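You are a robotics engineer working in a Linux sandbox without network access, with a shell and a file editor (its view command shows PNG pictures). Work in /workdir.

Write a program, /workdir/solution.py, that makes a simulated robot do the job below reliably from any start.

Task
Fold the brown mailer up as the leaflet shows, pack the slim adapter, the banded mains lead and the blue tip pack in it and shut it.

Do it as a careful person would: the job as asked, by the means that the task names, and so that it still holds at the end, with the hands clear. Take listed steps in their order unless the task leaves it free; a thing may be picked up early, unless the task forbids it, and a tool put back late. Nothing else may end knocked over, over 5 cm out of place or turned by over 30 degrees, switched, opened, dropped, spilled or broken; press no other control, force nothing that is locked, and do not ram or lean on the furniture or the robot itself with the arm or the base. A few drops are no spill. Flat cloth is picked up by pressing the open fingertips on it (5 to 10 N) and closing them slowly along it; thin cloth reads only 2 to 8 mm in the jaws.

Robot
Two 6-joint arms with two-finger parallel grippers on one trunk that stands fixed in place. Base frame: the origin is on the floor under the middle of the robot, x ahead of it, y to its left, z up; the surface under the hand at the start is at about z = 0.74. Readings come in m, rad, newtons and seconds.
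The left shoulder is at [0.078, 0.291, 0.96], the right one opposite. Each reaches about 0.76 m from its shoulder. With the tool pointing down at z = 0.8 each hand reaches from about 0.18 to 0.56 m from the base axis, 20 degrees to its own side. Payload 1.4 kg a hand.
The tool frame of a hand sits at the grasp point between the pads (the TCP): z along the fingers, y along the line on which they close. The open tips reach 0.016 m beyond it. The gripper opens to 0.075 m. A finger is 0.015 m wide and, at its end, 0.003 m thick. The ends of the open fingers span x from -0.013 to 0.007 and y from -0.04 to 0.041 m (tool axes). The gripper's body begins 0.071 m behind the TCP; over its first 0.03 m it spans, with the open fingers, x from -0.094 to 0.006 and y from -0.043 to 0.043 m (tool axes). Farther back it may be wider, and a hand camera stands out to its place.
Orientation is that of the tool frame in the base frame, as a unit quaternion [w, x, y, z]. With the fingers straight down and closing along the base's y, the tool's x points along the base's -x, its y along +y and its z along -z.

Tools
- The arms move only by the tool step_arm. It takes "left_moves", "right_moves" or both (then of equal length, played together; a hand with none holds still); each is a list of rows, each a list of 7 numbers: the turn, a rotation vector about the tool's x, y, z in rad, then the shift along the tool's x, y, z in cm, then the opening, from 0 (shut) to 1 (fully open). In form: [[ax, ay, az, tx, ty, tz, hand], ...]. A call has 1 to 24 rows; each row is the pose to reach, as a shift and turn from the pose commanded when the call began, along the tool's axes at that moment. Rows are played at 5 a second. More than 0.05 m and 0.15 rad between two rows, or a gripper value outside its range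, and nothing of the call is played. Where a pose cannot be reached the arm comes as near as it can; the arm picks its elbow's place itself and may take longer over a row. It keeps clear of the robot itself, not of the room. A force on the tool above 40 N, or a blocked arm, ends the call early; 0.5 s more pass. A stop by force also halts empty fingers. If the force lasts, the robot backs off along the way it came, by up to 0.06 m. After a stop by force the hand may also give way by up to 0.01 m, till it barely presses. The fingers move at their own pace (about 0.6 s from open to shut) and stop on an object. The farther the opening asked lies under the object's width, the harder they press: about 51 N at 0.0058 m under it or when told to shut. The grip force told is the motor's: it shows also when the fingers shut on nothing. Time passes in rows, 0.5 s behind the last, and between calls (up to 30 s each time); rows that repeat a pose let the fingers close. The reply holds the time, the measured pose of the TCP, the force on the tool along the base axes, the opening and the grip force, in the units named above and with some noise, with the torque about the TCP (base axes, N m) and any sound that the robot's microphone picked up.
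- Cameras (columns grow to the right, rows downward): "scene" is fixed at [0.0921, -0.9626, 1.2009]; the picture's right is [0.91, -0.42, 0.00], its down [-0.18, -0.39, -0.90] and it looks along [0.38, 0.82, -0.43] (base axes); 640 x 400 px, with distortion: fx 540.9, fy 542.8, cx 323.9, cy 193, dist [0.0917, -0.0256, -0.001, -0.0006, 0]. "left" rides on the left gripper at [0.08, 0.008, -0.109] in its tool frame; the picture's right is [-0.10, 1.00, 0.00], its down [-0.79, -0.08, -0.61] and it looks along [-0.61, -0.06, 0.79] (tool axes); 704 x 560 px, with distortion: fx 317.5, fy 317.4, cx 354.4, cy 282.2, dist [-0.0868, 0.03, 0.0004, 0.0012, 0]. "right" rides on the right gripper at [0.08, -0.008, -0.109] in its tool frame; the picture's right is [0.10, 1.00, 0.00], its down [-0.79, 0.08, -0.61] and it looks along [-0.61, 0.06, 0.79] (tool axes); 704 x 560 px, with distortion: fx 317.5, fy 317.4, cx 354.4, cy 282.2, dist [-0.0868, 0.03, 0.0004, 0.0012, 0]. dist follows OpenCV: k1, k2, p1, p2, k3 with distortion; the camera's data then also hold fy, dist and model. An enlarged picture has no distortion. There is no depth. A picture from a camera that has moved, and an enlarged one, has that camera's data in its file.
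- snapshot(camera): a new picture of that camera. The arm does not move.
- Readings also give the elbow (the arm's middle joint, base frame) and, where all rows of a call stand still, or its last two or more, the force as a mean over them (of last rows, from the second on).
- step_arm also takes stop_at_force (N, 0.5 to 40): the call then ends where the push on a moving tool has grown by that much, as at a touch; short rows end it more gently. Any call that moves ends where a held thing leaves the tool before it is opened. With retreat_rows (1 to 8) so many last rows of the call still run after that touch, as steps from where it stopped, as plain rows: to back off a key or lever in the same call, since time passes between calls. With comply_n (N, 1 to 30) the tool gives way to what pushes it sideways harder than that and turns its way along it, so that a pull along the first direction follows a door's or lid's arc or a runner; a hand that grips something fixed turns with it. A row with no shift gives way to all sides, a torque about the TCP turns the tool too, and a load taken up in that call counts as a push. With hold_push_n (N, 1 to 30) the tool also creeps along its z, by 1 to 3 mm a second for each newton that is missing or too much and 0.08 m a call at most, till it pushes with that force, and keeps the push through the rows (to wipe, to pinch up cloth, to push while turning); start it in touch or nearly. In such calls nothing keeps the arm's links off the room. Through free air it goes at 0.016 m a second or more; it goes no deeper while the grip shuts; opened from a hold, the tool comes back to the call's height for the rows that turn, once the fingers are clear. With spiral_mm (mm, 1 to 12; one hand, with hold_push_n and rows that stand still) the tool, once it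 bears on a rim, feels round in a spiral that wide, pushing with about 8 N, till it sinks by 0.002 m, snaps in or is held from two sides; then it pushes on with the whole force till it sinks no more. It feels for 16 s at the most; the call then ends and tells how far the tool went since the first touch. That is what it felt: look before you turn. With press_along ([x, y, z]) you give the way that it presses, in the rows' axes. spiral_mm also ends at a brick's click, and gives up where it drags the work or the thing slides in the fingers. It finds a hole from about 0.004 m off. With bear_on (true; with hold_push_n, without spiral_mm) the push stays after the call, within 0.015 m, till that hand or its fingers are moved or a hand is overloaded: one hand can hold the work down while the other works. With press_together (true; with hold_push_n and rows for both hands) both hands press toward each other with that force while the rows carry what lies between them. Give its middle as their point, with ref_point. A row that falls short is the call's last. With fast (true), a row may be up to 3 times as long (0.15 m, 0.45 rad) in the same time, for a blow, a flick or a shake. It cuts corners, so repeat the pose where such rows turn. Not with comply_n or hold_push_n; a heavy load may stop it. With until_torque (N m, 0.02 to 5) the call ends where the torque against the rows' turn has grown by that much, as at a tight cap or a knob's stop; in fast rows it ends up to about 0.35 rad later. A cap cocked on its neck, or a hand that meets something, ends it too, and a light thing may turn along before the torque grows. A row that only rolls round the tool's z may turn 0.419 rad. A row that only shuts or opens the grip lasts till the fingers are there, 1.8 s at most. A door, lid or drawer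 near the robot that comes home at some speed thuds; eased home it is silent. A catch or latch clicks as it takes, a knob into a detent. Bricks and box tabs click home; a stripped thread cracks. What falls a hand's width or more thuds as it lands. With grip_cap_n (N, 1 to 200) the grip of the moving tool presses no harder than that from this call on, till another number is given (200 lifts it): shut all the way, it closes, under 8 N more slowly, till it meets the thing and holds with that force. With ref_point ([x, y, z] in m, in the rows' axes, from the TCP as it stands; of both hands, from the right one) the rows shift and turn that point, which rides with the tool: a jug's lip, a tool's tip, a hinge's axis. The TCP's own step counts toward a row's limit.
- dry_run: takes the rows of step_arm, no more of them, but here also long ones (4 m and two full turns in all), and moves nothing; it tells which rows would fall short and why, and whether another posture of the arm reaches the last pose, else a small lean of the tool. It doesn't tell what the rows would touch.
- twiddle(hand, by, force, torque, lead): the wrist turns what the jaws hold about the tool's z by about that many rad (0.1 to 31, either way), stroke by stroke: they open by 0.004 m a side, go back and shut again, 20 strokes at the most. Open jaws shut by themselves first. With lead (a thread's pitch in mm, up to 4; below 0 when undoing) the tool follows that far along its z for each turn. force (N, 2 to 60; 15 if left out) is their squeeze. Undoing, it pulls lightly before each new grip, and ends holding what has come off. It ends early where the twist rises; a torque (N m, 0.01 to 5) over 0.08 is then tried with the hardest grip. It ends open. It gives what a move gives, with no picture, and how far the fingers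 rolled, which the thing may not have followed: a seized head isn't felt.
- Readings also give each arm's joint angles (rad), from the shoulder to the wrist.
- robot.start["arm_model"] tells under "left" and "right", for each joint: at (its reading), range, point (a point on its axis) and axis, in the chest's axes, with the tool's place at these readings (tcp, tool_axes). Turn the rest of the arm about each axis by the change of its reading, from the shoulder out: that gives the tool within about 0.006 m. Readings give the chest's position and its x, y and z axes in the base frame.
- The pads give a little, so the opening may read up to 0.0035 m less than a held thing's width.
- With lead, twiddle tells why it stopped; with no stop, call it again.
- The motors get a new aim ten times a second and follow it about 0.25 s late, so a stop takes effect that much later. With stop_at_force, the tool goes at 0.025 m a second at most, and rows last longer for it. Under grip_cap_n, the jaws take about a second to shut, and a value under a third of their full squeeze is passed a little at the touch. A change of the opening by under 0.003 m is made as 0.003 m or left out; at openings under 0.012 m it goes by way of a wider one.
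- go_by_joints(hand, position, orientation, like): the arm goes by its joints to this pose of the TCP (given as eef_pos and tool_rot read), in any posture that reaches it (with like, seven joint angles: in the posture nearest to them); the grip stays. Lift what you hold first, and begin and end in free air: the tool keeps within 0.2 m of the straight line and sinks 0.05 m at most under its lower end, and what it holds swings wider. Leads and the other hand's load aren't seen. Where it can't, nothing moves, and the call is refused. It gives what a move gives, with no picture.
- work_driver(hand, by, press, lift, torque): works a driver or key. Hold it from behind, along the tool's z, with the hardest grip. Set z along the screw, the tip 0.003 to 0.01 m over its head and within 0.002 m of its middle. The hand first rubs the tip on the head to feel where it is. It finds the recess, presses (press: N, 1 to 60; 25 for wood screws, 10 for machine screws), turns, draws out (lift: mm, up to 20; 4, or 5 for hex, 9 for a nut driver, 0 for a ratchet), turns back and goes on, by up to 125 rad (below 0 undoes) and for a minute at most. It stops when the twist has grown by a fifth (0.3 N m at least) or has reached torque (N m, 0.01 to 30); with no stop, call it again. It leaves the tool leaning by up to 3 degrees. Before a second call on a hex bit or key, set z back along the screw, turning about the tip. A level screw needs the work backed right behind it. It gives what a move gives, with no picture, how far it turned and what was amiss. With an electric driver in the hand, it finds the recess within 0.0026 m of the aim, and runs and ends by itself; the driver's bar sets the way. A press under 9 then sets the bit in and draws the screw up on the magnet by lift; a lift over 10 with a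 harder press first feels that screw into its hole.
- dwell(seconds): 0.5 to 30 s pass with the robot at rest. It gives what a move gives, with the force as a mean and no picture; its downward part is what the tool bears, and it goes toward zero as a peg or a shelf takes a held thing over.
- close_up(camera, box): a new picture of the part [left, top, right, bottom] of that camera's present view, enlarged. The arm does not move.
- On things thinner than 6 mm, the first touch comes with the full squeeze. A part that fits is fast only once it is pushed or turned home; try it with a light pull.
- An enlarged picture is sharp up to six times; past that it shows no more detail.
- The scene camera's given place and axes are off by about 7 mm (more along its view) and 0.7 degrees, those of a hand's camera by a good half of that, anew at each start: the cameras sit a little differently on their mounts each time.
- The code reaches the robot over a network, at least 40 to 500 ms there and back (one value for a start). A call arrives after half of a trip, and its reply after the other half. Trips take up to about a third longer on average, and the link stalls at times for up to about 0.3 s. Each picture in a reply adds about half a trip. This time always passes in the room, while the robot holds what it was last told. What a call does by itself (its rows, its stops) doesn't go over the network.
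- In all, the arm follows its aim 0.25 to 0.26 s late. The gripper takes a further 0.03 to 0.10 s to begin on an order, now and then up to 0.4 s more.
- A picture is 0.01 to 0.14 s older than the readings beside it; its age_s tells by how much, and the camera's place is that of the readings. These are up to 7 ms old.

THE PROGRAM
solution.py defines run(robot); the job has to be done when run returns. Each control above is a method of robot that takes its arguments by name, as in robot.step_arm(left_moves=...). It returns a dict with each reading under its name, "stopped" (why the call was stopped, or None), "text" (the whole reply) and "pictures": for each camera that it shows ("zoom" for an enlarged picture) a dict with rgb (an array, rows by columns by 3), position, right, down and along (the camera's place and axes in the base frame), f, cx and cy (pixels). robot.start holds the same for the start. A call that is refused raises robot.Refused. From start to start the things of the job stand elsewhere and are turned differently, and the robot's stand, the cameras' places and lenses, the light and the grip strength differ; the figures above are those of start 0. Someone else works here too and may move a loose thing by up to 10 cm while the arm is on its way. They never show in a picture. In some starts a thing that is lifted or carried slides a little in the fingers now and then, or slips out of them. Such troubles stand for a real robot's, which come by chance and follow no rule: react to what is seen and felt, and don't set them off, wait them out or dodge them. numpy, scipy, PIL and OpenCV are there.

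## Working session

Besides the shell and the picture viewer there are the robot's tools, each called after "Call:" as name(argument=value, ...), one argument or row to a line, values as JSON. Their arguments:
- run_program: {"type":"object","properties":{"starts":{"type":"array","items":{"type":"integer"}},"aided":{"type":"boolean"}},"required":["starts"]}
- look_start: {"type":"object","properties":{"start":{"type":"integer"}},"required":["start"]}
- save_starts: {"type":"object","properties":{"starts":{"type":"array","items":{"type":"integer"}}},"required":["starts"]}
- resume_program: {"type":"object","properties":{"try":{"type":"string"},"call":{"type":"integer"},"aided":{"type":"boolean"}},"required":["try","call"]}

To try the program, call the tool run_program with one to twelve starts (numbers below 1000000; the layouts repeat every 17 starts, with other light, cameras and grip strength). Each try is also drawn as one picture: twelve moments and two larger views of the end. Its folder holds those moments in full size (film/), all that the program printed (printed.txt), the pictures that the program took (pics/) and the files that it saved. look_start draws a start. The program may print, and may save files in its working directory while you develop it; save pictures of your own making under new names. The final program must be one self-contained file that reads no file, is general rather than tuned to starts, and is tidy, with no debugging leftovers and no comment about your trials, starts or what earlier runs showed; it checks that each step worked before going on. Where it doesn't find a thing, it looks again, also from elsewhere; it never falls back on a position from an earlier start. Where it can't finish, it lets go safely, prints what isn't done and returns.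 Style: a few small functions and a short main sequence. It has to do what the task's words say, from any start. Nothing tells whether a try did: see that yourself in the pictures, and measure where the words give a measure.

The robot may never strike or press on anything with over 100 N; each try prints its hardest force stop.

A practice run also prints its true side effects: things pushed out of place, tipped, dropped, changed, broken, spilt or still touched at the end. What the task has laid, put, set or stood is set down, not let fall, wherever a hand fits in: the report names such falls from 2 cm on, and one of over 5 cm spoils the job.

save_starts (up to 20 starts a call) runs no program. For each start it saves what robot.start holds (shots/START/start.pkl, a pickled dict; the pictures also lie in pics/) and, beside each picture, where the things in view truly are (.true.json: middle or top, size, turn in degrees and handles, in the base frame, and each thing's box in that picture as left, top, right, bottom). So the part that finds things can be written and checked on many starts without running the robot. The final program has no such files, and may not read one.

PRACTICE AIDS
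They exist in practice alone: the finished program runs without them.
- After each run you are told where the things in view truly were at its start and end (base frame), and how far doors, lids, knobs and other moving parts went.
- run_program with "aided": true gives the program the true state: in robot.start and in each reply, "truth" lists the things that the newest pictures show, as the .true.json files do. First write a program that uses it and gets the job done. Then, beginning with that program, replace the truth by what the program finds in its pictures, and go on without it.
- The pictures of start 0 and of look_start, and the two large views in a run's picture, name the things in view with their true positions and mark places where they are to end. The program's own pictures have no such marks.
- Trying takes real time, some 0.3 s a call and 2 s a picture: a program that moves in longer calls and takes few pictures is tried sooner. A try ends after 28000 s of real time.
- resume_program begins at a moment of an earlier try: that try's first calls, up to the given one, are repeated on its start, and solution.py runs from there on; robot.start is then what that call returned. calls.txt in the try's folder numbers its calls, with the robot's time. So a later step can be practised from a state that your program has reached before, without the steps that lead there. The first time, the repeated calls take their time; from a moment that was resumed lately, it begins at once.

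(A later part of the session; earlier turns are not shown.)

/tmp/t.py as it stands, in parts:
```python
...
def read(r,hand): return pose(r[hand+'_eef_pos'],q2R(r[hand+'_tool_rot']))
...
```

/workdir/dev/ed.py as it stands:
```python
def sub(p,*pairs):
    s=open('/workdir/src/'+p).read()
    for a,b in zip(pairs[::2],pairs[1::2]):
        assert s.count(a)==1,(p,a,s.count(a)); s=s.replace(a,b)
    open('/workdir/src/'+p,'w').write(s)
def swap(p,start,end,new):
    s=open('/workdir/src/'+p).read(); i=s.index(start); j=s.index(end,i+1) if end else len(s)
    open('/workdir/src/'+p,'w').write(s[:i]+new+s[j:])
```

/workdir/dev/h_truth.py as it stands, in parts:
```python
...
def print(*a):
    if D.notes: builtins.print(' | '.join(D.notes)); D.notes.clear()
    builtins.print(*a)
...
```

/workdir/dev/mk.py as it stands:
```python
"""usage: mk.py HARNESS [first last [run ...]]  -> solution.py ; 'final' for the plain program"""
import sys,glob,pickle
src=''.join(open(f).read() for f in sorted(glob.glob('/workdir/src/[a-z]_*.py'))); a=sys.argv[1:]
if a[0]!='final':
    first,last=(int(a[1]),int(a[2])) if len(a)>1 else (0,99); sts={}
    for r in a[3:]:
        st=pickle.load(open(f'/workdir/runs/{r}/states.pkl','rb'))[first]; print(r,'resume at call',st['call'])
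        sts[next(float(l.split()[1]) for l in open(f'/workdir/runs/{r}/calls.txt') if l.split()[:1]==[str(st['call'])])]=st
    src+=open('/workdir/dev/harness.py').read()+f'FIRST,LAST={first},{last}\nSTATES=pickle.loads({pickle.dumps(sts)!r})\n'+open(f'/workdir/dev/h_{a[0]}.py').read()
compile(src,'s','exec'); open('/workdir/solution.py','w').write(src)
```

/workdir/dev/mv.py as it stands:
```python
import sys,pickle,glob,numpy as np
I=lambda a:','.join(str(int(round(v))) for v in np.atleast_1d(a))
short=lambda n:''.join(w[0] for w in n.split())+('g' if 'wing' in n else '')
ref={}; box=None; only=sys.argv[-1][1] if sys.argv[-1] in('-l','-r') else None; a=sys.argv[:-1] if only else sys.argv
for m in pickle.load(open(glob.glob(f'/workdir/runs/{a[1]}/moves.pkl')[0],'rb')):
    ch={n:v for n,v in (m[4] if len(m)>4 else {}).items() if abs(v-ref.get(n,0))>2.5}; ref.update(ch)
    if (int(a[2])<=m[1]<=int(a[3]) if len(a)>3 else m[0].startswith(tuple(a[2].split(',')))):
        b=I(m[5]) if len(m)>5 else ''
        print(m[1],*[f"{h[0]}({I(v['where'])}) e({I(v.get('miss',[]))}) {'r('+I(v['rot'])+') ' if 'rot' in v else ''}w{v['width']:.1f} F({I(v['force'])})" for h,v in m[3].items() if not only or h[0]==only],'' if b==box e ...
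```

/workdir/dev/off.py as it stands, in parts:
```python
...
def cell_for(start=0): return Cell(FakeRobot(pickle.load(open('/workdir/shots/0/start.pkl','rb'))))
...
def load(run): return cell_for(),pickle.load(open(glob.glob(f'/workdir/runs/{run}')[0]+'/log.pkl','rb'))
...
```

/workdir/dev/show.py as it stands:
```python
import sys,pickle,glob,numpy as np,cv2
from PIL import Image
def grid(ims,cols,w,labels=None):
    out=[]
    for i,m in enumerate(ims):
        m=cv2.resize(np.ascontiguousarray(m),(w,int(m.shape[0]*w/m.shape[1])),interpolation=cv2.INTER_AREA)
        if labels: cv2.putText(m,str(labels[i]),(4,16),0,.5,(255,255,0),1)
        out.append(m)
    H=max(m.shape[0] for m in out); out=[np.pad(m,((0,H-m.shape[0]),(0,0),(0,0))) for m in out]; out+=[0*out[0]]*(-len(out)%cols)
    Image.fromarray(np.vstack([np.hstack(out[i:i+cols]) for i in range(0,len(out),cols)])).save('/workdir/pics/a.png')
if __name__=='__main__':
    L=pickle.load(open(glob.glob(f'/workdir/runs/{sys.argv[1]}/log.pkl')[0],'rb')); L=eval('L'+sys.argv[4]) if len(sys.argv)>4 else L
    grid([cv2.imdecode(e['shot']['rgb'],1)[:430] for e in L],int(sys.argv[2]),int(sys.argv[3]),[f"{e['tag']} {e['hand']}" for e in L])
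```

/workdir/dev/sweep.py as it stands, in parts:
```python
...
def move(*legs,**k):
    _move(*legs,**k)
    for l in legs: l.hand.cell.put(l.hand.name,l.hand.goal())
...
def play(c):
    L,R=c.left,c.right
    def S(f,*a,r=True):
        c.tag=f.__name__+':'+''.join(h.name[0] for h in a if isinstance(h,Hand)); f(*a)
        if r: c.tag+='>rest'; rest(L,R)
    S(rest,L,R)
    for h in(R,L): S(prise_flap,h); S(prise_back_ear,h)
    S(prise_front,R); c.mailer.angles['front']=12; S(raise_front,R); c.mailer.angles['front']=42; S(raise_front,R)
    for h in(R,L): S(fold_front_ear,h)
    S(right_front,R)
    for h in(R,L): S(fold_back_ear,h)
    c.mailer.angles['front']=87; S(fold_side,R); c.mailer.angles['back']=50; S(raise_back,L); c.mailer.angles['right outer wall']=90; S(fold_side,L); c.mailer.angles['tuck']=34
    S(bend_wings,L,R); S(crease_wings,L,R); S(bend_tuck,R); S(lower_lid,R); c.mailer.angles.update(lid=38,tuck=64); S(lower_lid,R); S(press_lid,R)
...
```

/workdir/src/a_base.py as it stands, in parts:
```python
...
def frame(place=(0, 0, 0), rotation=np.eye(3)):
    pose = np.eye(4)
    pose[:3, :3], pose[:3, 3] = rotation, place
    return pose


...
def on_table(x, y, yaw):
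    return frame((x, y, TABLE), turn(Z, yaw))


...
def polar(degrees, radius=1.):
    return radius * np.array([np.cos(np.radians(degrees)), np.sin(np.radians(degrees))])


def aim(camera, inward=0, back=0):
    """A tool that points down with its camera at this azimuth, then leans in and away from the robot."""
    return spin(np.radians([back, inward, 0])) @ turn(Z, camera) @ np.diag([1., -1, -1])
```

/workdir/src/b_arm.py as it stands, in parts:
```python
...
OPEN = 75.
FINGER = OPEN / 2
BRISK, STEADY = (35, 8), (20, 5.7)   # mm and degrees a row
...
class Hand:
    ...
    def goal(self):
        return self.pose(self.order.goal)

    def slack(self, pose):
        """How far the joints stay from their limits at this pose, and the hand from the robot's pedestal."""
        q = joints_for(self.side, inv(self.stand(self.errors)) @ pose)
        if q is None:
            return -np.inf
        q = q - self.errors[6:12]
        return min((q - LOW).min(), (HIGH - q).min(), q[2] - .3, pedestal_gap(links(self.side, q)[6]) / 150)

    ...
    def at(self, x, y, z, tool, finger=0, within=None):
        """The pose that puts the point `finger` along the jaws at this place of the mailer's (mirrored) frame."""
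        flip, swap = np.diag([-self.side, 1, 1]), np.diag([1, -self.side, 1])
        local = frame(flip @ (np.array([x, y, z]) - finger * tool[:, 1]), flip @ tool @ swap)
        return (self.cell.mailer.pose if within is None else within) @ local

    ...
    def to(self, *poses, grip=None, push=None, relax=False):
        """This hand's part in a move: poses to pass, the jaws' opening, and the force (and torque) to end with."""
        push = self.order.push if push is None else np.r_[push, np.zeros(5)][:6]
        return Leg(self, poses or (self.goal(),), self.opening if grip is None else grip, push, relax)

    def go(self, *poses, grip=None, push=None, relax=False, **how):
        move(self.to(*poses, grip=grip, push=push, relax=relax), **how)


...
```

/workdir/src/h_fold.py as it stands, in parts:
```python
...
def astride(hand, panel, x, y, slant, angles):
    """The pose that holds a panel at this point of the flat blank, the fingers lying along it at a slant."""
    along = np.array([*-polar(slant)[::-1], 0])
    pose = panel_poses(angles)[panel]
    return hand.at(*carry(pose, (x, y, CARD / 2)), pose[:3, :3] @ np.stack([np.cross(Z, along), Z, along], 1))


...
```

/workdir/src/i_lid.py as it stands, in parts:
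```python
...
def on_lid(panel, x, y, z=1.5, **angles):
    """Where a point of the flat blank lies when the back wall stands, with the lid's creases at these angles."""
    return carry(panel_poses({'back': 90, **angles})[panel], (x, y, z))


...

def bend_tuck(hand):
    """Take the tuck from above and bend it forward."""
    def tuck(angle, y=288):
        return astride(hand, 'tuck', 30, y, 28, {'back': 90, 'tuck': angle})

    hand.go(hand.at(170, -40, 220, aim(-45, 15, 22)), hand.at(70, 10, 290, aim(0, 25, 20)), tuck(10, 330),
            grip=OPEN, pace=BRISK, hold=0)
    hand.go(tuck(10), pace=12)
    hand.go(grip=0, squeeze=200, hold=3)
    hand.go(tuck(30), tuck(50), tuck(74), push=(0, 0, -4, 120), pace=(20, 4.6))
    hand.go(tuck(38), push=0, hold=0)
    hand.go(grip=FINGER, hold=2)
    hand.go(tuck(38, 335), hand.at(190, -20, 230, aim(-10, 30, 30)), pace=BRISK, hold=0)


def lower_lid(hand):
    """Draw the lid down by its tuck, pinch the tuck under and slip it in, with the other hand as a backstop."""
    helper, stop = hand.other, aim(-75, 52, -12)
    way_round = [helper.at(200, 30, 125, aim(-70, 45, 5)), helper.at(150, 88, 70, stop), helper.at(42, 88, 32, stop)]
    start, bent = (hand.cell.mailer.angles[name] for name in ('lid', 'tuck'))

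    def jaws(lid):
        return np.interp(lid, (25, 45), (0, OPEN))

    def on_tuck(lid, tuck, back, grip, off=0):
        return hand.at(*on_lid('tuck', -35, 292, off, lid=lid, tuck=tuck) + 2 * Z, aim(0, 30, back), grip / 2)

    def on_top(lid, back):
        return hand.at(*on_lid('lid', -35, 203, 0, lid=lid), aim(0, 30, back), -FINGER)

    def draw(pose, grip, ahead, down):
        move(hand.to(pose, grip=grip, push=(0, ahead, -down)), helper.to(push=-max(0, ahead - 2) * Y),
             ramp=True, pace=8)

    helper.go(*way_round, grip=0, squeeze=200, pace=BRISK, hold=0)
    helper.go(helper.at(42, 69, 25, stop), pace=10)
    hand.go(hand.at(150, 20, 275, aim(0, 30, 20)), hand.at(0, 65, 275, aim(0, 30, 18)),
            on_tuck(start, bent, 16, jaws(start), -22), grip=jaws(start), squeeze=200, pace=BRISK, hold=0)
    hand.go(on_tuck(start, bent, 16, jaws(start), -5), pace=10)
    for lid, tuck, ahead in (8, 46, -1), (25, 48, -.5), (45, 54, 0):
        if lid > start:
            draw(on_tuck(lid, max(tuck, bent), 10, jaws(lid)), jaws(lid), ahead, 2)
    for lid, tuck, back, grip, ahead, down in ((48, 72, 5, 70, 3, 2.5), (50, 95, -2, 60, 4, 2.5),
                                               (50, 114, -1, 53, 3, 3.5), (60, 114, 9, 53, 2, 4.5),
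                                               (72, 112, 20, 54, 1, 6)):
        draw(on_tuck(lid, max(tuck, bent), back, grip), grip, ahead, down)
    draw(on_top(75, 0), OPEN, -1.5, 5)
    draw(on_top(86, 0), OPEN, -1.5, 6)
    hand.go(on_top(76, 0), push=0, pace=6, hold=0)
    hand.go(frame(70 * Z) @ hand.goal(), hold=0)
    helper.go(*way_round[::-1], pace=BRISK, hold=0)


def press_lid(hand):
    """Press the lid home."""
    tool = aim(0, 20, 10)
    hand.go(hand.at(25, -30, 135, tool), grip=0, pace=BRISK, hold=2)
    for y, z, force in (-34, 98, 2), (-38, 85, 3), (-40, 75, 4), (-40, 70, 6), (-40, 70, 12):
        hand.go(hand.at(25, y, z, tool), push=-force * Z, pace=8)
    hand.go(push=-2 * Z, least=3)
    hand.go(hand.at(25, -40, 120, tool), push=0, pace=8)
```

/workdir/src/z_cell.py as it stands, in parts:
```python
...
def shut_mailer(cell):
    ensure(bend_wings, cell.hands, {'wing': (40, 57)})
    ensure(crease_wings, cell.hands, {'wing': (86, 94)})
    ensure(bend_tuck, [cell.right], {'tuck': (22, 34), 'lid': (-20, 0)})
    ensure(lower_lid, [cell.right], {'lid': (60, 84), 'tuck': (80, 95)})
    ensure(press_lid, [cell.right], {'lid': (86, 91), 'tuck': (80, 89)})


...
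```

```bash
cd /workdir; cp src/i_lid.py dev/i_lid_v102.py; python3 - <<'E'
exec(open('dev/ed.py').read())
sub('i_lid.py',"hand.go(tuck(30), tuck(50), tuck(74), push=(0, 0, -4, 120), pace=(20, 4.6))\n    hand.go(tuck(38), push=0, hold=0)","hand.go(tuck(30), tuck(50), tuck(70), tuck(88), push=(0, 0, -4, 120), pace=(20, 4.6))\n    hand.go(tuck(68), tuck(47), push=0, hold=0)","tuck(38, 335)","tuck(47, 335)")
swap('i_lid.py','def lower_lid','def press_lid','''def lower_lid(hand):
    """Curl the tuck under, swing the lid down by its edge and slip the tuck in; the other hand is a backstop."""
    helper, stop = hand.other, aim(-75, 52, -12)
    way_round = [helper.at(200, 30, 125, aim(-70, 45, 5)), helper.at(150, 88, 70, stop), helper.at(42, 88, 32, stop)]
    start, bent = (hand.cell.mailer.angles[name] for name in ('lid', 'tuck'))

    def edge(lid, tuck, gap, off=0):
        """The pose and opening with one fingertip on the tuck and the other this far from the lid."""
        back, reach = np.interp(lid, (5, 50, 72), (-6, -1, 20)), np.interp(lid, (5, 50), (44, 36))
        grip = min(OPEN, (polar(tuck, reach)[1] + 1) / polar(lid - back)[0] + gap)
        tip = on_lid('tuck', -35, 256 + reach, off, lid=lid, tuck=tuck) + 2 * Z
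        return hand.at(*tip, aim(0, 35, back), grip / 2), grip

    def on_top(lid):
        return hand.at(*on_lid('lid', -35, 203, 0, lid=lid), aim(0, 30, 0), -FINGER), OPEN

    def bear(pose, grip, force, slant):
        ahead, down = polar(slant, force)[::-1]
        move(hand.to(pose, grip=grip, push=(0, ahead, -down)), helper.to(push=-max(0, ahead - 2) * Y),
             ramp=True, pace=8)

    helper.go(*way_round, grip=0, squeeze=200, pace=BRISK, hold=0)
    helper.go(helper.at(42, 69, 25, stop), pace=10)
    above, grip = edge(start, bent, 15, -22)
    hand.go(hand.at(150, 20, 260, aim(0, 30, 20)), hand.at(0, 45, 265, aim(0, 40, 10)), above,
            grip=grip, squeeze=200, pace=BRISK, hold=0)
    hand.go(edge(start, bent, 15, -5)[0], pace=10)
    for tuck, force in (62, 1.5), (80, 3), (98, 4), (115, 4):
        if tuck > bent:
            bear(*edge(start + 4, tuck, 15), force, start + 16)
    for lid, tuck, force, slant in (10, 116, 4, 2), (30, 116, 4, 20), (50, 115, 4.5, 40), (60, 114, 5, 24), (72, 112, 6, 9):
        if lid > start:
            bear(*edge(lid, tuck, 0), force, slant)
    bear(*on_top(75), 5, -16)
    bear(*on_top(86), 6, -14)
    hand.go(on_top(76)[0], push=0, pace=6, hold=0)
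    hand.go(frame(70 * Z) @ hand.goal(), hold=0)
    helper.go(*way_round[::-1], pace=BRISK, hold=0)


''')
sub('z_cell.py',"{'tuck': (22, 34), 'lid': (-20, 0)}","{'tuck': (33, 44), 'lid': (-20, 0)}")
E
sed -i "s/c.mailer.angles\['tuck'\]=34/c.mailer.angles['tuck']=44/" dev/sweep.py; cd dev; python3 sweep.py "[(385,0),(365,80),(395,-8),(375,88)]" | grep -E "==|tuck|lid|TROUBLE"
```

```text
TROUBLE lower_lid:r a place is out of the right hand's reach
== 385 0 calls 292 rows 1539
   bend_tuck:r  m-0.00r4
   lower_lid:r  m-9.00r1
TROUBLE lower_lid:r a place is out of the right hand's reach
== 365 80 calls 292 rows 1533
   bend_tuck:r  m0.16r4
   lower_lid:r  m-9.00r1
TROUBLE lower_lid:r a place is out of the right hand's reach
== 395 -8 calls 292 rows 1540
   bend_tuck:r  m-0.00r4
   lower_lid:r  m-9.00r1
TROUBLE lower_lid:r a place is out of the right hand's reach
== 375 88 calls 292 rows 1538
   bend_tuck:r  m0.19r4
   lower_lid:r  m-9.00r1
```

```bash
cd /workdir/dev; cat > t40.py <<'E'
exec(open('off.py').read())
c=cell_for(); h=c.right
def edge(lid,tuck,gap,x,inward,back,off=0):
    reach=44; grip=min(OPEN,(polar(tuck,reach)[1]+1)/polar(lid-back)[0]+gap)
    return h.at(*on_lid('tuck',x,256+reach,off,lid=lid,tuck=tuck)+2*Z,aim(0,inward,back),grip/2)
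for x in -35,0,30:
  for inward in 35,45,55:
    for back in -6,0,6:
      r=[]
      for x0,y0 in (395,10),(372,88):
        c.mailer.pose=on_table(x0,y0,-90)
        r.append(np.array([h.slack(edge(l,t,g,x,inward,back,o)) for l,t,g,o in ((0,44,15,-22),(4,62,15,0),(4,98,15,0),(4,115,15,0),(10,116,0,0))]))
      print(x,inward,back,*r)
for x0,y0 in (375,88),(353,80),(385,0),(395,0),(375,0):
    c.mailer.pose=on_table(x0,y0,-90)
    for x in 0,30,60:
      print(x0,y0,x,*[np.array([h.slack(astride(h,'tuck',x,288,slant,{'back':90,'tuck':a})) for a in (10,80,88)]) for slant in (18,28,38,48)])
E
python3 t40.py
```

```text
-35 35 -6 [-inf 0.26 0.4  0.44 0.54] [-inf -inf 0.21 0.29 0.51]
-35 35 0 [-inf 0.46 0.58 0.62 0.7 ] [-inf 0.32 0.53 0.57 0.67]
-35 35 6 [0.38 0.63 0.74 0.78 0.85] [-inf 0.57 0.7  0.74 0.82]
-35 45 -6 [0.2  0.55 0.66 0.7  0.78] [-inf 0.58 0.71 0.74 0.84]
-35 45 0 [0.48 0.72 0.82 0.86 0.91] [0.3  0.75 0.86 0.9  0.98]
-35 45 6 [0.67 0.87 0.98 0.98 0.99] [0.58 0.89 1.   1.04 1.03]
-35 55 -6 [0.57 0.68 0.68 0.68 0.69] [0.56 0.77 0.77 0.77 0.79]
-35 55 0 [0.73 0.75 0.75 0.75 0.76] [0.76 0.86 0.86 0.86 0.88]
-35 55 6 [0.81 0.83 0.83 0.83 0.84] [0.92 0.95 0.95 0.95 0.97]
0 35 -6 [-inf 0.3  0.43 0.47 0.55] [-inf 0.29 0.44 0.48 0.58]
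0 35 0 [0.2  0.48 0.6  0.64 0.71] [-inf 0.49 0.61 0.65 0.73]
0 35 6 [0.43 0.64 0.75 0.79 0.86] [0.37 0.64 0.76 0.8  0.87]
0 45 -6 [0.25 0.53 0.64 0.68 0.76] [0.25 0.63 0.74 0.78 0.86]
0 45 0 [0.48 0.7  0.81 0.85 0.88] [0.55 0.78 0.89 0.93 0.97]
0 45 6 [0.67 0.86 0.94 0.94 0.95] [0.72 0.92 1.02 1.04 1.03]
0 55 -6 [0.53 0.65 0.65 0.65 0.65] [0.7  0.74 0.74 0.74 0.75]
0 55 0 [0.7  0.71 0.71 0.71 0.72] [0.8  0.82 0.82 0.82 0.84]
0 55 6 [0.76 0.78 0.78 0.78 0.79] [0.88 0.91 0.91 0.91 0.93]
30 35 -6 [-inf 0.31 0.43 0.47 0.55] [-inf 0.36 0.48 0.53 0.61]
30 35 0 [0.24 0.49 0.6  0.64 0.71] [0.23 0.53 0.64 0.68 0.76]
30 35 6 [0.44 0.64 0.75 0.79 0.86] [0.46 0.68 0.79 0.83 0.89]
30 45 -6 [0.24 0.5  0.61 0.65 0.72] [0.37 0.64 0.74 0.78 0.86]
30 45 0 [0.46 0.67 0.78 0.82 0.85] [0.57 0.79 0.89 0.93 0.94]
30 45 6 [0.65 0.83 0.91 0.91 0.92] [0.74 0.93 1.01 1.01 1.03]
30 55 -6 [0.47 0.62 0.62 0.62 0.63] [0.69 0.71 0.71 0.71 0.72]
30 55 0 [0.67 0.68 0.68 0.68 0.69] [0.76 0.78 0.79 0.78 0.8 ]
30 55 6 [0.72 0.74 0.74 0.74 0.75] [0.84 0.87 0.87 0.87 0.88]
375 88 0 [-inf 0.7  0.35] [0.43 0.56 0.26] [0.72 0.45 0.19] [0.98 0.37 0.14]
375 88 30 [0.19 0.62 0.27] [0.51 0.5  0.19] [0.75 0.39 0.12] [0.98 0.31 0.07]
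375 88 60 [0.31 0.56 0.2 ] [0.55 0.44 0.12] [0.76 0.34 0.05] [0.94 0.26 0.01]
353 80 0 [0.19 0.57 0.31] [0.53 0.52 0.22] [0.79 0.42 0.14] [1.02 0.33 0.09]
353 80 30 [0.32 0.57 0.23] [0.58 0.47 0.14] [0.8  0.36 0.07] [0.99 0.27 0.02]
353 80 60 [0.39 0.54 0.16] [0.61 0.41 0.07] [ 0.81  0.3  -0.  ] [ 0.95  0.22 -0.05]
385 0 0 [0.34 0.5  0.14] [0.55 0.39 0.07] [0.74 0.3  0.  ] [ 0.9   0.24 -0.03]
385 0 30 [0.39 0.44 0.07] [ 0.57  0.34 -0.  ] [ 0.73  0.26 -0.06] [ 0.86  0.2  -0.09]
385 0 60 [0.42 0.39 0.  ] [ 0.57  0.29 -0.07] [ 0.71  0.22 -0.13] [ 0.82  0.17 -0.15]
395 0 0 [0.31 0.51 0.16] [0.53 0.4  0.08] [0.72 0.32 0.02] [ 0.89  0.25 -0.01]
395 0 30 [0.37 0.45 0.09] [0.54 0.35 0.01] [ 0.71  0.27 -0.04] [ 0.85  0.22 -0.07]
395 0 60 [0.4  0.39 0.02] [ 0.55  0.3  -0.05] [ 0.69  0.23 -0.1 ] [ 0.82  0.19 -0.12]
375 0 0 [0.37 0.5  0.13] [0.58 0.38 0.05] [ 0.76  0.29 -0.01] [ 0.9   0.22 -0.05]
375 0 30 [0.42 0.44 0.06] [ 0.59  0.33 -0.02] [ 0.75  0.25 -0.08] [ 0.87  0.18 -0.12]
375 0 60 [ 0.44  0.38 -0.01] [ 0.59  0.28 -0.09] [ 0.73  0.21 -0.15] [ 0.83  0.15 -0.18]
```

```bash
cd /workdir; python3 - <<'E'
exec(open('dev/ed.py').read())
sub('i_lid.py',"astride(hand, 'tuck', 30, y, 28,","astride(hand, 'tuck', 0, y, 25,","hand.at(70, 10, 290, aim(0, 25, 20))","hand.at(50, 10, 290, aim(0, 25, 20))",
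"        back, reach = np.interp(lid, (5, 50, 72), (-6, -1, 20)), np.interp(lid, (5, 50), (44, 36))\n","        reach, inward, back = (np.interp(lid, (5, 50, 72), each) for each in ((44, 36, 36), (48, 30, 30), (-4, -1, 20)))\n","aim(0, 35, back), grip / 2), grip","aim(0, inward, back), grip / 2), grip","hand.at(0, 45, 265, aim(0, 40, 10))","hand.at(0, 45, 265, aim(0, 45, 8))")
E
cd dev; python3 sweep.py "[(385,0),(365,80),(395,-8),(375,88)]" | grep -E "==|tuck|lid|TROUBLE"; cd ..; python3 dev/mk.py truth 20 99 095_start4 095_start2
```

```text
== 385 0 calls 334 rows 1797
   bend_tuck:r  m0.09r4
== 365 80 calls 334 rows 1792
   bend_tuck:r  m0.14r4
   lower_lid:r  m0.08l4
== 395 -8 calls 334 rows 1799
   bend_tuck:r  m0.08r4
TROUBLE bend_tuck:r a place is out of the right hand's reach
== 375 88 calls 282 rows 1446
095_start4 resume at call 465
095_start2 resume at call 455Traceback (most recent call last):
  File "/workdir/dev/sweep.py", line 60, in <module>
    if o['told'][0]<.035: s+=f" told{o['told'][0]*1000:.0f}{o['told'][1:]}"
       ~^^^^^^^^
KeyError: 'told'
```

```bash
cd /workdir; python3 - <<'E'
exec(open('dev/ed.py').read())
sub('i_lid.py',"hand.at(50, 10, 290, aim(0, 25, 20)), tuck(10, 330)","hand.at(50, 10, 280, aim(0, 28, 22)), tuck(12, 328)")
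E
cd dev; python3 sweep.py "[(385,0),(375,88),(395,10)]" | grep -E "==|tuck|lid|TROUBLE"; cat > t41.py <<'E'
exec(open('off.py').read())
c=cell_for(); h=c.right
for x0,y0 in (375,88),(365,80),(395,0):
    c.mailer.pose=on_table(x0,y0,-90)
    print(h.slack(h.at(50,10,280,aim(0,28,22))),[round(h.slack(astride(h,'tuck',0,y,25,{'back':90,'tuck':a})),2) for a,y in ((12,328),(10,288),(47,335))],h.slack(h.at(190, -20, 230, aim(-10, 30, 30))))
E
python3 t41.py
```

```text
== 385 0 calls 334 rows 1797
   bend_tuck:r  m0.09r4
== 375 88 calls 334 rows 1796
   bend_tuck:r  m0.13r4
   lower_lid:r  m-0.01l4
== 395 10 calls 334 rows 1795
   bend_tuck:r  m0.12r4
   lower_lid:r  m0.14l4
0.6881336348083076 [0.07, 0.32, 0.86] 0.8337305440554557
0.7028396488386339 [0.27, 0.4, 0.79] 0.831675215832937
0.7081094711032445 [0.37, 0.47, 0.9] 0.8337305440554572
```

```bash
cd /workdir; python3 - <<'E'
exec(open('dev/ed.py').read())
sub('i_lid.py',"def tuck(angle, y=288):\n        return astride(hand, 'tuck', 0, y, 25,","def tuck(angle, y=288, slant=25):\n        return astride(hand, 'tuck', 0, y, slant,","tuck(12, 328)","tuck(12, 330, 33)")
E
cd dev; python3 sweep.py "[(385,0),(375,88)]" | grep -E "==|tuck|lid|TROUBLE"; cd ..; python3 dev/mk.py truth 20 99 095_start4 095_start2
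```

```text
== 385 0 calls 334 rows 1797
   bend_tuck:r  m0.09r4
== 375 88 calls 334 rows 1796
   lower_lid:r  m-0.01l4
095_start4 resume at call 465
095_start2 resume at call 455
```

Call:
resume_program(
  try="095_start4",
  call=465,
  aided=true,
)

```text
start 4: the program ran to its end; ended at 762 s after 39 calls; force stops 0; side effects: sample box right dust is still touched; sample box left dust is still touched; picture: runs/103_start4/film.png
truly, at the start (base frame, m): brown mailer middle [0.407, -0.023, 0.741], turned -67.0 degrees; slim adapter middle [0.328, 0.297, 0.753], turned 65.0 degrees; brown mailer inside top [0.411, -0.021, 0.743], turned -67.0 degrees; banded mains lead middle [0.544, 0.308, 0.749], turned -49.0 degrees; blue tip pack middle [0.474, -0.341, 0.749], turned -38.0 degrees; brown mailer left inner wall middle [0.325, 0.173, 0.741], turned to 0.0 degrees (shut 90.0, open 0.0); brown mailer front wall middle [0.317, -0.06, 0.741], turned to 0.0 degrees (shut 90.0, open 0.0); brown mailer left wall top middle [0.339, 0.139, 0.741], turned to 0.0 degrees (shut 90.0, open 0.0); brown mailer left outer wall middle [0.354, 0.104, 0.741], turned to 0.0 degrees (shut 90.0, open 0.0); brown mailer right front ear middle [0.367, -0.179, 0.741], turned to -0.0 degrees (shut 90.0, open 0.0); brown mailer left back ear middle [0.446, 0.134, 0.741], turned to 0.0 degrees (shut 90.0, open 0.0); brown mailer right outer wall middle [0.46, -0.149, 0.741], turned to 0.0 degrees (shut 90.0, open 0.0); brown mailer left front ear middle [0.268, 0.059, 0.741], turned to -0.0 degrees (shut 90.0, open 0.0); brown mailer right wall top middle [0.474, -0.184, 0.741], turned to 0.0 degrees (shut 90.0, open 0.0); brown mailer left lid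 wing middle [0.542, 0.161, 0.741], turned to 0.0 degrees (shut 90.0, open 0.0); brown mailer right inner wall middle [0.489, -0.218, 0.741], turned to 0.0 degrees (shut 90.0, open 0.0)
truly, at the end (base frame, m): slim adapter middle [0.193, 0.044, 0.736], turned 0.0 degrees; brown mailer right lid wing middle [0.194, -0.095, 0.861], turned to 93.7 degrees (shut 90.0, open 0.0); brown mailer left lid wing middle [0.194, 0.086, 0.861], turned to 92.7 degrees (shut 90.0, open 0.0); brown mailer lid middle [0.218, -0.005, 0.871], turned to 3.9 degrees (shut 90.0, open 0.0); brown mailer tuck flap middle [0.164, -0.005, 0.941], turned to 40.3 degrees (shut 90.0, open 0.0); brown mailer right wall top middle [0.182, -0.105, 0.79], turned to 81.3 degrees (shut 90.0, open 0.0); brown mailer left back ear middle [0.229, 0.095, 0.771], turned to 89.6 degrees (shut 90.0, open 0.0); brown mailer back wall middle [0.255, -0.005, 0.783], turned to 88.8 degrees (shut 90.0, open 0.0); brown mailer right outer wall middle [0.195, -0.108, 0.759], turned to 89.6 degrees (shut 90.0, open 0.0); brown mailer left outer wall middle [0.195, 0.099, 0.759], turned to 89.6 degrees (shut 90.0, open 0.0); brown mailer left inner wall middle [0.195, 0.092, 0.76], turned to 97.5 degrees (shut 90.0, open 0.0); leaflet middle [0.711, -0.356, 0.873], turned -82.0 degrees; tape measure middle [0.495, 0.575, 0.773], turned -20.0 degrees
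truly, parts that move: brown mailer left inner wall turns from 90 (shut) to 0 (open) degrees: 0 at the start, 0 to 103.2 on the way, 97.5 at the end; brown mailer front wall turns from 90 (shut) to 0 (open) degrees: 0 at the start, 0 to 160.9 on the way, 89.5 at the end; brown mailer left wall top turns from 90 (shut) to 0 (open) degrees: 0 at the start, -1.3 to 99.6 on the way, 81.9 at the end; brown mailer left outer wall turns from 90 (shut) to 0 (open) degrees: 0 at the start, -0.1 to 90.4 on the way, 89.6 at the end; brown mailer right front ear turns from 90 (shut) to 0 (open) degrees: -0 at the start, -76.4 to 160.6 on the way, 89.6 at the end; brown mailer left back ear turns from 90 (shut) to 0 (open) degrees: 0 at the start, 0 to 172 on the way, 89.6 at the end; brown mailer right outer wall turns from 90 (shut) to 0 (open) degrees: 0 at the start, -0.1 to 90.4 on the way, 89.6 at the end; brown mailer left front ear turns from 90 (shut) to 0 (open) degrees: -0 at the start, -76.4 to 164.9 on the way, 89.6 at the end
20 t45
Stopped because the mailer was lost from sight. The mailer is not shut.
t 762 calls 504 real 690
```

```bash
cd /workdir/dev; python3 mv.py 103_start4 20.,21.
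```

```text
466 r(0,55,262) e(-1,5,-4) r(1,0,-1) w75.1 F(-5,-2,-4) [-1,-1,0] f89 b90 rfe90 rbe90 row90 rwt81 riw98 rwg93 lfe90 lbe90 low90 lwt82 liw98 lwg94
467 r(-2,58,223) e(-1,0,-2) r(0,0,0) w75.1 F(-3,-2,-2) 
468 r(-1,58,223) e(-1,-1,-3) r(0,0,0) w2.0 F(-4,-4,0) [0,1,0] t8
469 r(-2,31,193) e(-2,-1,-1) r(0,0,0) w2.0 F(0,0,6) [0,0,0] t86
470 r(1,41,214) e(0,-1,-1) r(0,0,0) w2.0 F(-3,-3,0) [0,-1,1] t46
471 r(0,39,214) e(0,-1,-1) r(0,0,0) w37.1 F(-3,-2,-1) [-1,-1,1] t43
472 r(191,-19,233) e(1,1,3) r(1,0,-1) w37.1 F(0,2,-1) 
473 l(198,-28,200) e(0,1,0) r(0,0,0) w75.1 F(-3,1,0) r(161,-43,200) e(-1,-1,0) r(0,0,0) w75.1 F(-4,0,-2) 
476 l(40,81,31) e(-2,-7,-2) r(0,0,1) w0.0 F(-6,0,3) [-2,1,0]
477 l(40,72,27) e(-2,3,2) r(1,1,0) w0.0 F(6,0,-2) [-1,0,0]
478 r(-38,83,236) e(-2,10,-5) r(1,0,0) w46.9 F(-6,-2,-3) [-1,-1,0]
479 r(-38,61,230) e(-1,1,0) r(0,0,0) w46.9 F(7,3,2) 
480 l(40,72,27) e(-2,3,2) r(1,1,0) w0.0 F(6,0,-2) r(-33,51,210) e(3,7,-3) r(1,0,-1) w55.8 F(3,1,1)  l10 t48
481 l(40,71,27) e(-2,2,2) r(1,1,0) w0.0 F(4,-1,-2) r(-32,54,199) e(4,12,-1) r(2,-1,-1) w59.8 F(6,2,3)  l15
482 l(40,71,27) e(-2,2,2) r(1,1,0) w0.0 F(6,0,-1) r(-33,55,192) e(3,13,6) r(2,0,-1) w59.8 F(2,-1,8)  t43
483 l(39,72,27) e(-3,3,2) r(1,1,0) w0.0 F(4,0,-2) r(-32,57,168) e(4,13,-6) r(2,-1,-1) w55.8 F(2,1,3)  l19
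484 l(39,71,27) e(-3,2,2) r(1,1,0) w0.0 F(4,0,-2) r(-30,34,156) e(6,8,-12) r(0,-2,-1) w40.5 F(7,2,2) [-1,-25,0]
485 l(39,71,27) e(-3,2,2) r(1,1,0) w0.0 F(4,0,-2) r(-31,24,148) e(4,24,2) r(5,0,-2) w43.2 F(6,2,3) [-2,-32,0] l22
486 l(39,71,27) e(-3,2,2) r(1,1,0) w0.0 F(5,0,-2) r(-36,17,123) e(-1,32,6) r(6,1,-1) w53.7 F(1,-2,4) [-3,-55,-3]
487 l(39,71,27) e(-3,2,2) r(1,1,0) w0.0 F(0,-1,0) r(-20,-18,91) e(14,4,-11) r(0,-3,-2) w53.7 F(4,2,0) [-3,-108,-10] l13 t40
488 l(39,71,27) e(-3,2,2) r(1,1,0) w0.0 F(1,0,-1) r(-10,-41,57) e(23,-15,-26) r(-5,-5,-1) w56.8 F(3,2,-1) [-2,-159,-3] l5
489 l(39,71,27) e(-3,2,2) r(1,1,0) w0.0 F(1,0,-2) r(-21,-60,74) e(14,-19,-16) r(-4,-4,0) w75.1 F(-4,-4,1) 
490 l(39,71,27) e(-3,2,2) r(1,1,0) w0.0 F(0,0,-2) r(-19,-69,56) e(17,-23,-20) r(-5,-4,0) w75.1 F(0,-1,1) 
491 r(-37,-43,90) e(-3,-2,2) r(-1,0,0) w75.1 F(0,1,-1) 
492 r(-41,-40,161) e(-6,1,3) r(0,1,0) w75.1 F(-1,0,-2) 
493 l(204,28,132) e(2,-2,7) r(0,0,0) w0.0 F(2,1,-1) 
494 l(199,-24,203) e(1,0,3) r(0,0,0) w74.5 F(-1,1,-2) r(162,-41,200) e(1,1,0) r(0,0,0) w75.1 F(0,0,-3) 
497 l(199,-22,247) e(1,2,2) r(1,0,0) w74.5 F(-2,1,-2) r(161,-40,244) e(0,2,-1) r(0,0,0) w75.1 F(-2,-1,-2) 
500 l(201,7,220) e(2,1,0) r(0,-1,0) w74.5 F(-3,0,-2) r(160,-14,219) e(-2,-1,-1) r(0,0,0) w75.1 F(-4,-1,-1) 
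503 l(199,6,220) e(2,1,0) r(0,-1,0) w74.5 F(1,0,0) r(160,-13,219) e(-2,0,-1) r(0,0,0) w75.1 F(1,1,-1) 
504 l(199,7,220) e(2,1,0) r(0,-1,0) w74.5 F(0,0,0) r(160,-13,219) e(-2,-1,-1) r(0,0,0) w75.1 F(1,0,0) 
```

View /workdir/runs/103_start4/film.png

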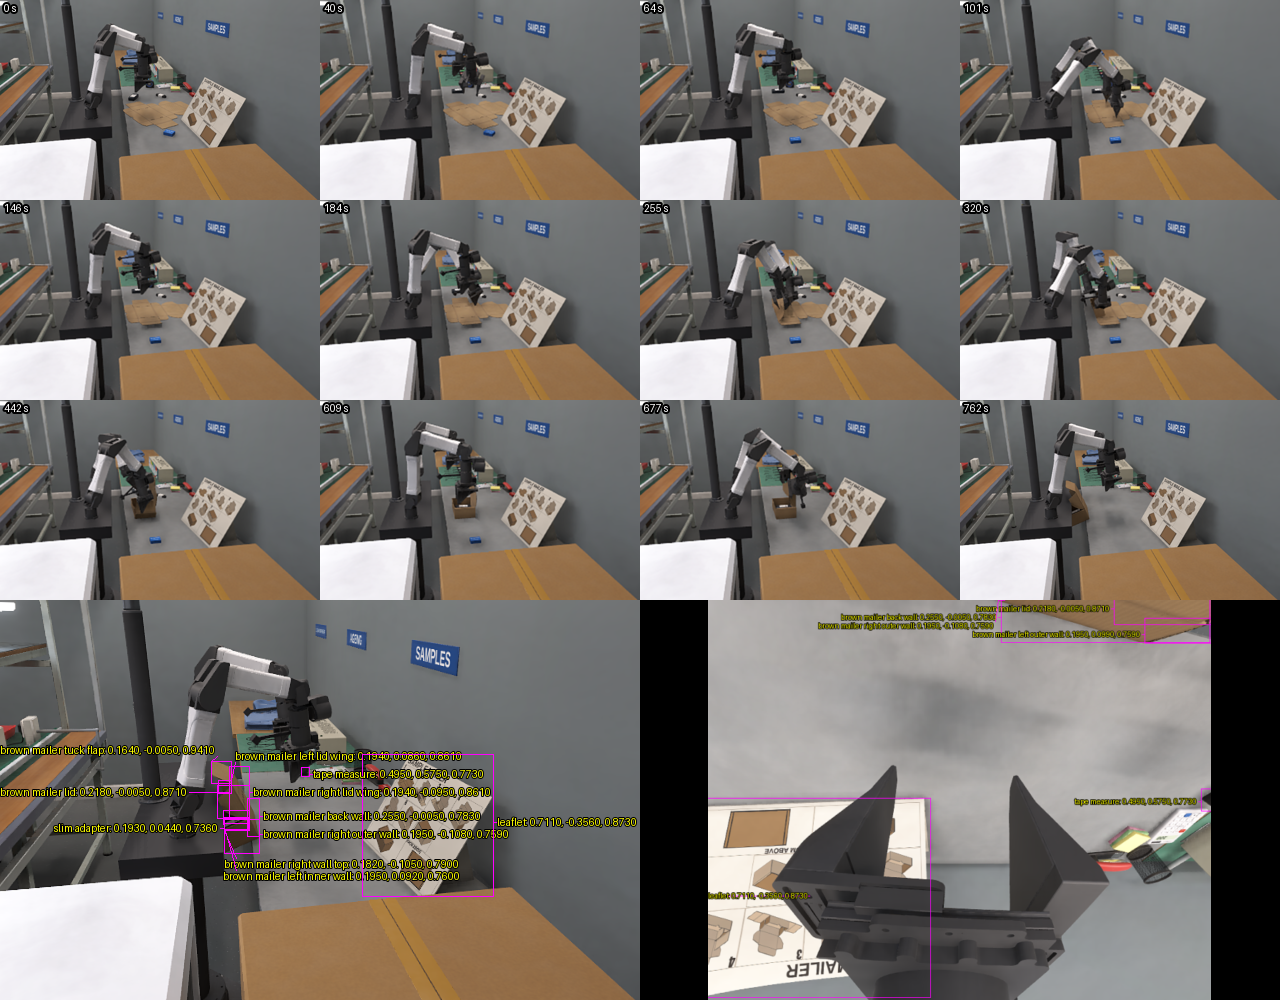

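```bash
cd /workdir/dev; cat > t42.py <<'E'
import sys,pickle,glob,numpy as np
for run in sys.argv[1:]:
    print(run)
    for m in pickle.load(open(glob.glob(f'/workdir/runs/{run}/moves.pkl')[0],'rb')):
        if not m[0].startswith(('20.','21.')) or 'right' not in m[3]: continue
        A=m[4]; v=m[3]['right']
        if 'lid' not in A or 'tuck' not in A: continue
        th,ph=A['lid'],A['tuck']; r=np.radians
        tip=np.array(v['where'][1:])-[v['width']/2+m[5][1],0]; cr=np.array([62.5-124*np.sin(r(th)),69.5+124*np.cos(r(th))]); u=np.array([-np.sin(r(th+ph)),np.cos(r(th+ph))]); d=tip-cr
        if abs(d@[u[1],-u[0]])<16 or m[0].startswith('20.'): print(f"  {m[1]} lid {th:.1f} tuck {ph:.1f} s {d@u:.0f} n {d@[u[1],-u[0]]:.0f} w{v['width']:.0f} box {m[5][1]:.0f}")
E
ls ../runs | tail -12; python3 t42.py 103_start4 102_* 099_* 098_* | head -70
```

```text
095_start2
095_start4
095_start6
095_start9
096_start10
097_start10
098_start2
099_start4
100_start4
101_start2
102_start4
103_start4
103_start4
  466 lid -1.4 tuck -0.3 s 67 n -50 w75 box -1
  467 lid -1.4 tuck -0.3 s 28 n -45 w75 box -1
  468 lid 1.6 tuck 8.2 s 29 n 1 w2 box 1
  469 lid 2.4 tuck 86.1 s 28 n -1 w2 box 0
  470 lid 1.5 tuck 45.9 s 28 n 2 w2 box -1
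  471 lid 1.5 tuck 42.8 s 41 n -13 w37 box -1
  472 lid 1.5 tuck 42.8 s 95 n -41 w37 box -1
  473 lid 1.5 tuck 42.8 s 102 n -94 w75 box -1
  479 lid 1.6 tuck 42.8 s 40 n 11 w47 box -1
  480 lid 9.5 tuck 48.1 s 26 n 6 w56 box -1
  481 lid 15.2 tuck 47.7 s 9 n 6 w60 box -1
  482 lid 16.9 tuck 43.2 s 3 n 3 w60 box -1
  483 lid 19.4 tuck 42.0 s -17 n -12 w56 box -1
  492 lid 5.0 tuck 40.3 s -43 n -2 w75 box -159
102_*
  479 lid 1.4 tuck 34.3 s 35 n 12 w0 box -1
  480 lid 11.4 tuck 36.1 s 30 n 3 w0 box -1
  481 lid 27.5 tuck 38.5 s 27 n 5 w0 box -1
  482 lid 44.4 tuck 52.8 s 37 n 9 w75 box -1
  483 lid 51.5 tuck 60.7 s 32 n 5 w72 box -1
  484 lid 55.2 tuck 76.3 s 27 n -0 w60 box -1
  485 lid 58.9 tuck 79.2 s 18 n -1 w54 box -1
  486 lid 83.2 tuck 48.9 s 5 n 5 w53 box 1
  487 lid 86.6 tuck 51.9 s 13 n 8 w53 box 1
  490 lid 80.6 tuck 33.9 s 20 n 7 w75 box 1
  491 lid 53.3 tuck 34.8 s 42 n 15 w75 box 1
  499 lid 53.4 tuck 35.8 s 38 n 14 w75 box -1
  500 lid 61.4 tuck 41.7 s 0 n 11 w72 box -1
  501 lid 64.4 tuck 40.6 s -21 n -7 w60 box -1
  502 lid 66.5 tuck 40.5 s -26 n -12 w53 box -1
  503 lid 83.6 tuck 40.2 s -17 n -2 w53 box -1
  504 lid 87.3 tuck 32.8 s -16 n 4 w53 box -2
  505 lid 87.3 tuck 31.7 s -1 n 2 w74 box -24
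  506 lid 87.4 tuck 31.7 s 3 n 3 w74 box -24
  507 lid 82.3 tuck 31.8 s -5 n 2 w74 box -24
  516 lid 54.9 tuck 31.8 s 41 n 16 w74 box 1
  517 lid 61.0 tuck 39.2 s 4 n 10 w72 box 0
  518 lid 64.8 tuck 39.2 s -21 n -6 w60 box -2
  519 lid 66.2 tuck 39.2 s -27 n -12 w53 box -2
  520 lid 83.6 tuck 39.2 s -17 n -3 w53 box -2
  521 lid 87.4 tuck 32.5 s -17 n 4 w53 box -3
  522 lid 86.4 tuck 32.0 s 6 n 5 w75 box -17
  523 lid 87.4 tuck 32.0 s 9 n 7 w75 box -17
  524 lid 81.4 tuck 33.3 s 5 n 3 w75 box -17
  534 lid 61.0 tuck 40.1 s 5 n 10 w72 box 1
  535 lid 65.7 tuck 39.9 s -19 n -6 w60 box -0
  536 lid 67.0 tuck 39.9 s -25 n -11 w53 box -0
  537 lid 83.8 tuck 39.8 s -17 n -3 w53 box -1
  538 lid 87.5 tuck 29.8 s -16 n 5 w53 box -1
  539 lid 87.0 tuck 32.3 s 9 n 7 w75 box -10
  540 lid 87.4 tuck 32.3 s 13 n 10 w75 box -10
  541 lid 80.6 tuck 33.9 s 11 n 3 w75 box -9
  551 lid 62.0 tuck 40.4 s -0 n 10 w69 box 1
  552 lid 66.7 tuck 40.2 s -18 n -5 w60 box 1
  553 lid 66.7 tuck 40.2 s -24 n -11 w53 box 1
  554 lid 82.7 tuck 40.1 s -17 n -3 w53 box -1
  555 lid 87.5 tuck 28.8 s -14 n 6 w52 box -1
  556 lid 87.3 tuck 32.6 s 12 n 9 w75 box -8
  557 lid 87.4 tuck 32.6 s 16 n 11 w75 box -8
  558 lid 80.2 tuck 34.4 s 12 n 3 w75 box -8
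099_*
  479 lid 1.5 tuck 34.3 s 35 n 12 w0 box -0
  480 lid 10.7 tuck 36.0 s 33 n 3 w0 box -0
  481 lid 26.8 tuck 39.4 s 30 n 5 w0 box -0
  482 lid 42.0 tuck 55.5 s 42 n 9 w75 box -0
  483 lid 47.8 tuck 66.9 s 37 n 5 w72 box -0
  484 lid 48.0 tuck 98.2 s 34 n 1 w60 box -0
  485 lid 49.8 tuck 117.3 s 30 n -0 w51 box -0
  486 lid 59.4 tuck 119.6 s 27 n 2 w51 box -0
```

```bash
cd /workdir; python3 - <<'E'
exec(open('dev/ed.py').read())
swap('i_lid.py','def bend_tuck','def press_lid','''def bend_tuck(hand):
    """Take the tuck from above, bend it forward as far as the wrist goes and then push the lid back under it."""
    def tuck(angle, lid=0, y=288, slant=25):
        return astride(hand, 'tuck', 0, y, slant, {'back': 90, 'lid': lid, 'tuck': angle})

    hand.go(hand.at(170, -40, 220, aim(-45, 15, 22)), hand.at(50, 10, 280, aim(0, 28, 22)), tuck(12, 0, 330, 33),
            grip=OPEN, pace=BRISK, hold=0)
    hand.go(tuck(10), pace=12)
    hand.go(grip=0, squeeze=200, hold=3)
    hand.go(tuck(30), tuck(50), tuck(70), tuck(86), push=(0, 0, -4, 120), pace=(20, 4.6))
    hand.go(tuck(100, -13), tuck(113, -26), push=(0, .5, -6, 60), pace=8)
    hand.go(tuck(85, -12), tuck(62, -6), push=0, hold=0)
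    hand.go(grip=FINGER, hold=2)
    hand.go(tuck(62, -6, 335), hand.at(190, -20, 230, aim(-10, 30, 30)), pace=BRISK, hold=0)


def lower_lid(hand):
    """Draw the lid down by its tuck, curl the tuck under and slip it in, with the other hand as a backstop."""
    helper, stop = hand.other, aim(-75, 52, -12)
    way_round = [helper.at(200, 30, 125, aim(-70, 45, 5)), helper.at(150, 88, 70, stop), helper.at(42, 88, 32, stop)]
    start, bent = (hand.cell.mailer.angles[name] for name in ('lid', 'tuck'))

    def on_edge(lid, tuck, back, gap, off=0):
        """The pose and opening with one fingertip on the tuck and the other this far from the lid."""
        reach = np.interp(tuck, (95, 112), (42, 36))
        grip = min(OPEN, (polar(tuck, reach)[1] + 1) / polar(lid - back)[0] + gap)
        tip = on_lid('tuck', -35, 256 + reach, off, lid=lid, tuck=tuck) + 2 * Z
        return hand.at(*tip, aim(0, 32, back), grip / 2), grip

    def on_top(lid):
        return hand.at(*on_lid('lid', -35, 203, 0, lid=lid), aim(0, 30, 0), -FINGER), OPEN

    def bear(pose, grip, ahead, down):
        move(hand.to(pose, grip=grip, push=(0, ahead, -down)), helper.to(push=-max(0, ahead - 2) * Y),
             ramp=True, pace=8)

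    helper.go(*way_round, grip=0, squeeze=200, pace=BRISK, hold=0)
    helper.go(helper.at(42, 69, 25, stop), pace=10)
    above, grip = on_edge(start, bent, 18, 5, -22)
    hand.go(hand.at(150, 20, 260, aim(0, 30, 20)), hand.at(0, 45, 262, aim(0, 32, 20)), above,
            grip=grip, squeeze=200, pace=BRISK, hold=0)
    hand.go(on_edge(start, bent, 18, 5, -5)[0], pace=10)
    for lid, tuck, ahead in (8, 65, -1), (25, 70, -.5), (45, 76, 0):
        if lid > start:
            bear(*on_edge(lid, max(tuck, bent), 10, 15), ahead, 2)
    for lid, tuck, back, gap, ahead, down in ((48, 88, 5, 15, 2.5, 2.5), (50, 102, -2, 8, 3.5, 2.5),
                                              (50, 115, -1, 0, 3, 3.5), (60, 114, 9, 0, 2, 4.5),
                                              (72, 112, 20, 0, 1, 6)):
        bear(*on_edge(lid, tuck, back, gap), ahead, down)
    bear(*on_top(75), -1.5, 5)
    bear(*on_top(86), -1.5, 6)
    hand.go(on_top(76)[0], push=0, pace=6, hold=0)
    hand.go(frame(70 * Z) @ hand.goal(), hold=0)
    helper.go(*way_round[::-1], pace=BRISK, hold=0)


''')
sub('z_cell.py',"{'tuck': (33, 44), 'lid': (-20, 0)}","{'tuck': (42, 57), 'lid': (-30, -7)}")
E
sed -i "s/c.mailer.angles\['tuck'\]=44/c.mailer.angles.update(tuck=57,lid=-8)/" dev/sweep.py; cd dev; python3 sweep.py "[(385,0),(365,80),(395,-8),(375,88)]" | grep -E "==|tuck|lid|TROUBLE"; cd ..; python3 dev/mk.py truth 20 99 095_start4 095_start2; grep -n "range(0, 125" src/e_track.py
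```

```text
== 385 0 calls 334 rows 1805
   bend_tuck:r  m0.15r4
== 365 80 calls 334 rows 1798
   lower_lid:r  m0.08l4
== 395 -8 calls 334 rows 1807
   bend_tuck:r  m0.15r4
== 375 88 calls 334 rows 1803
   lower_lid:r  m-0.01l4
095_start4 resume at call 465
095_start2 resume at call 455
61:        trials = x[i], angles[names[i - 3]], *range(0, 125, 5)
```

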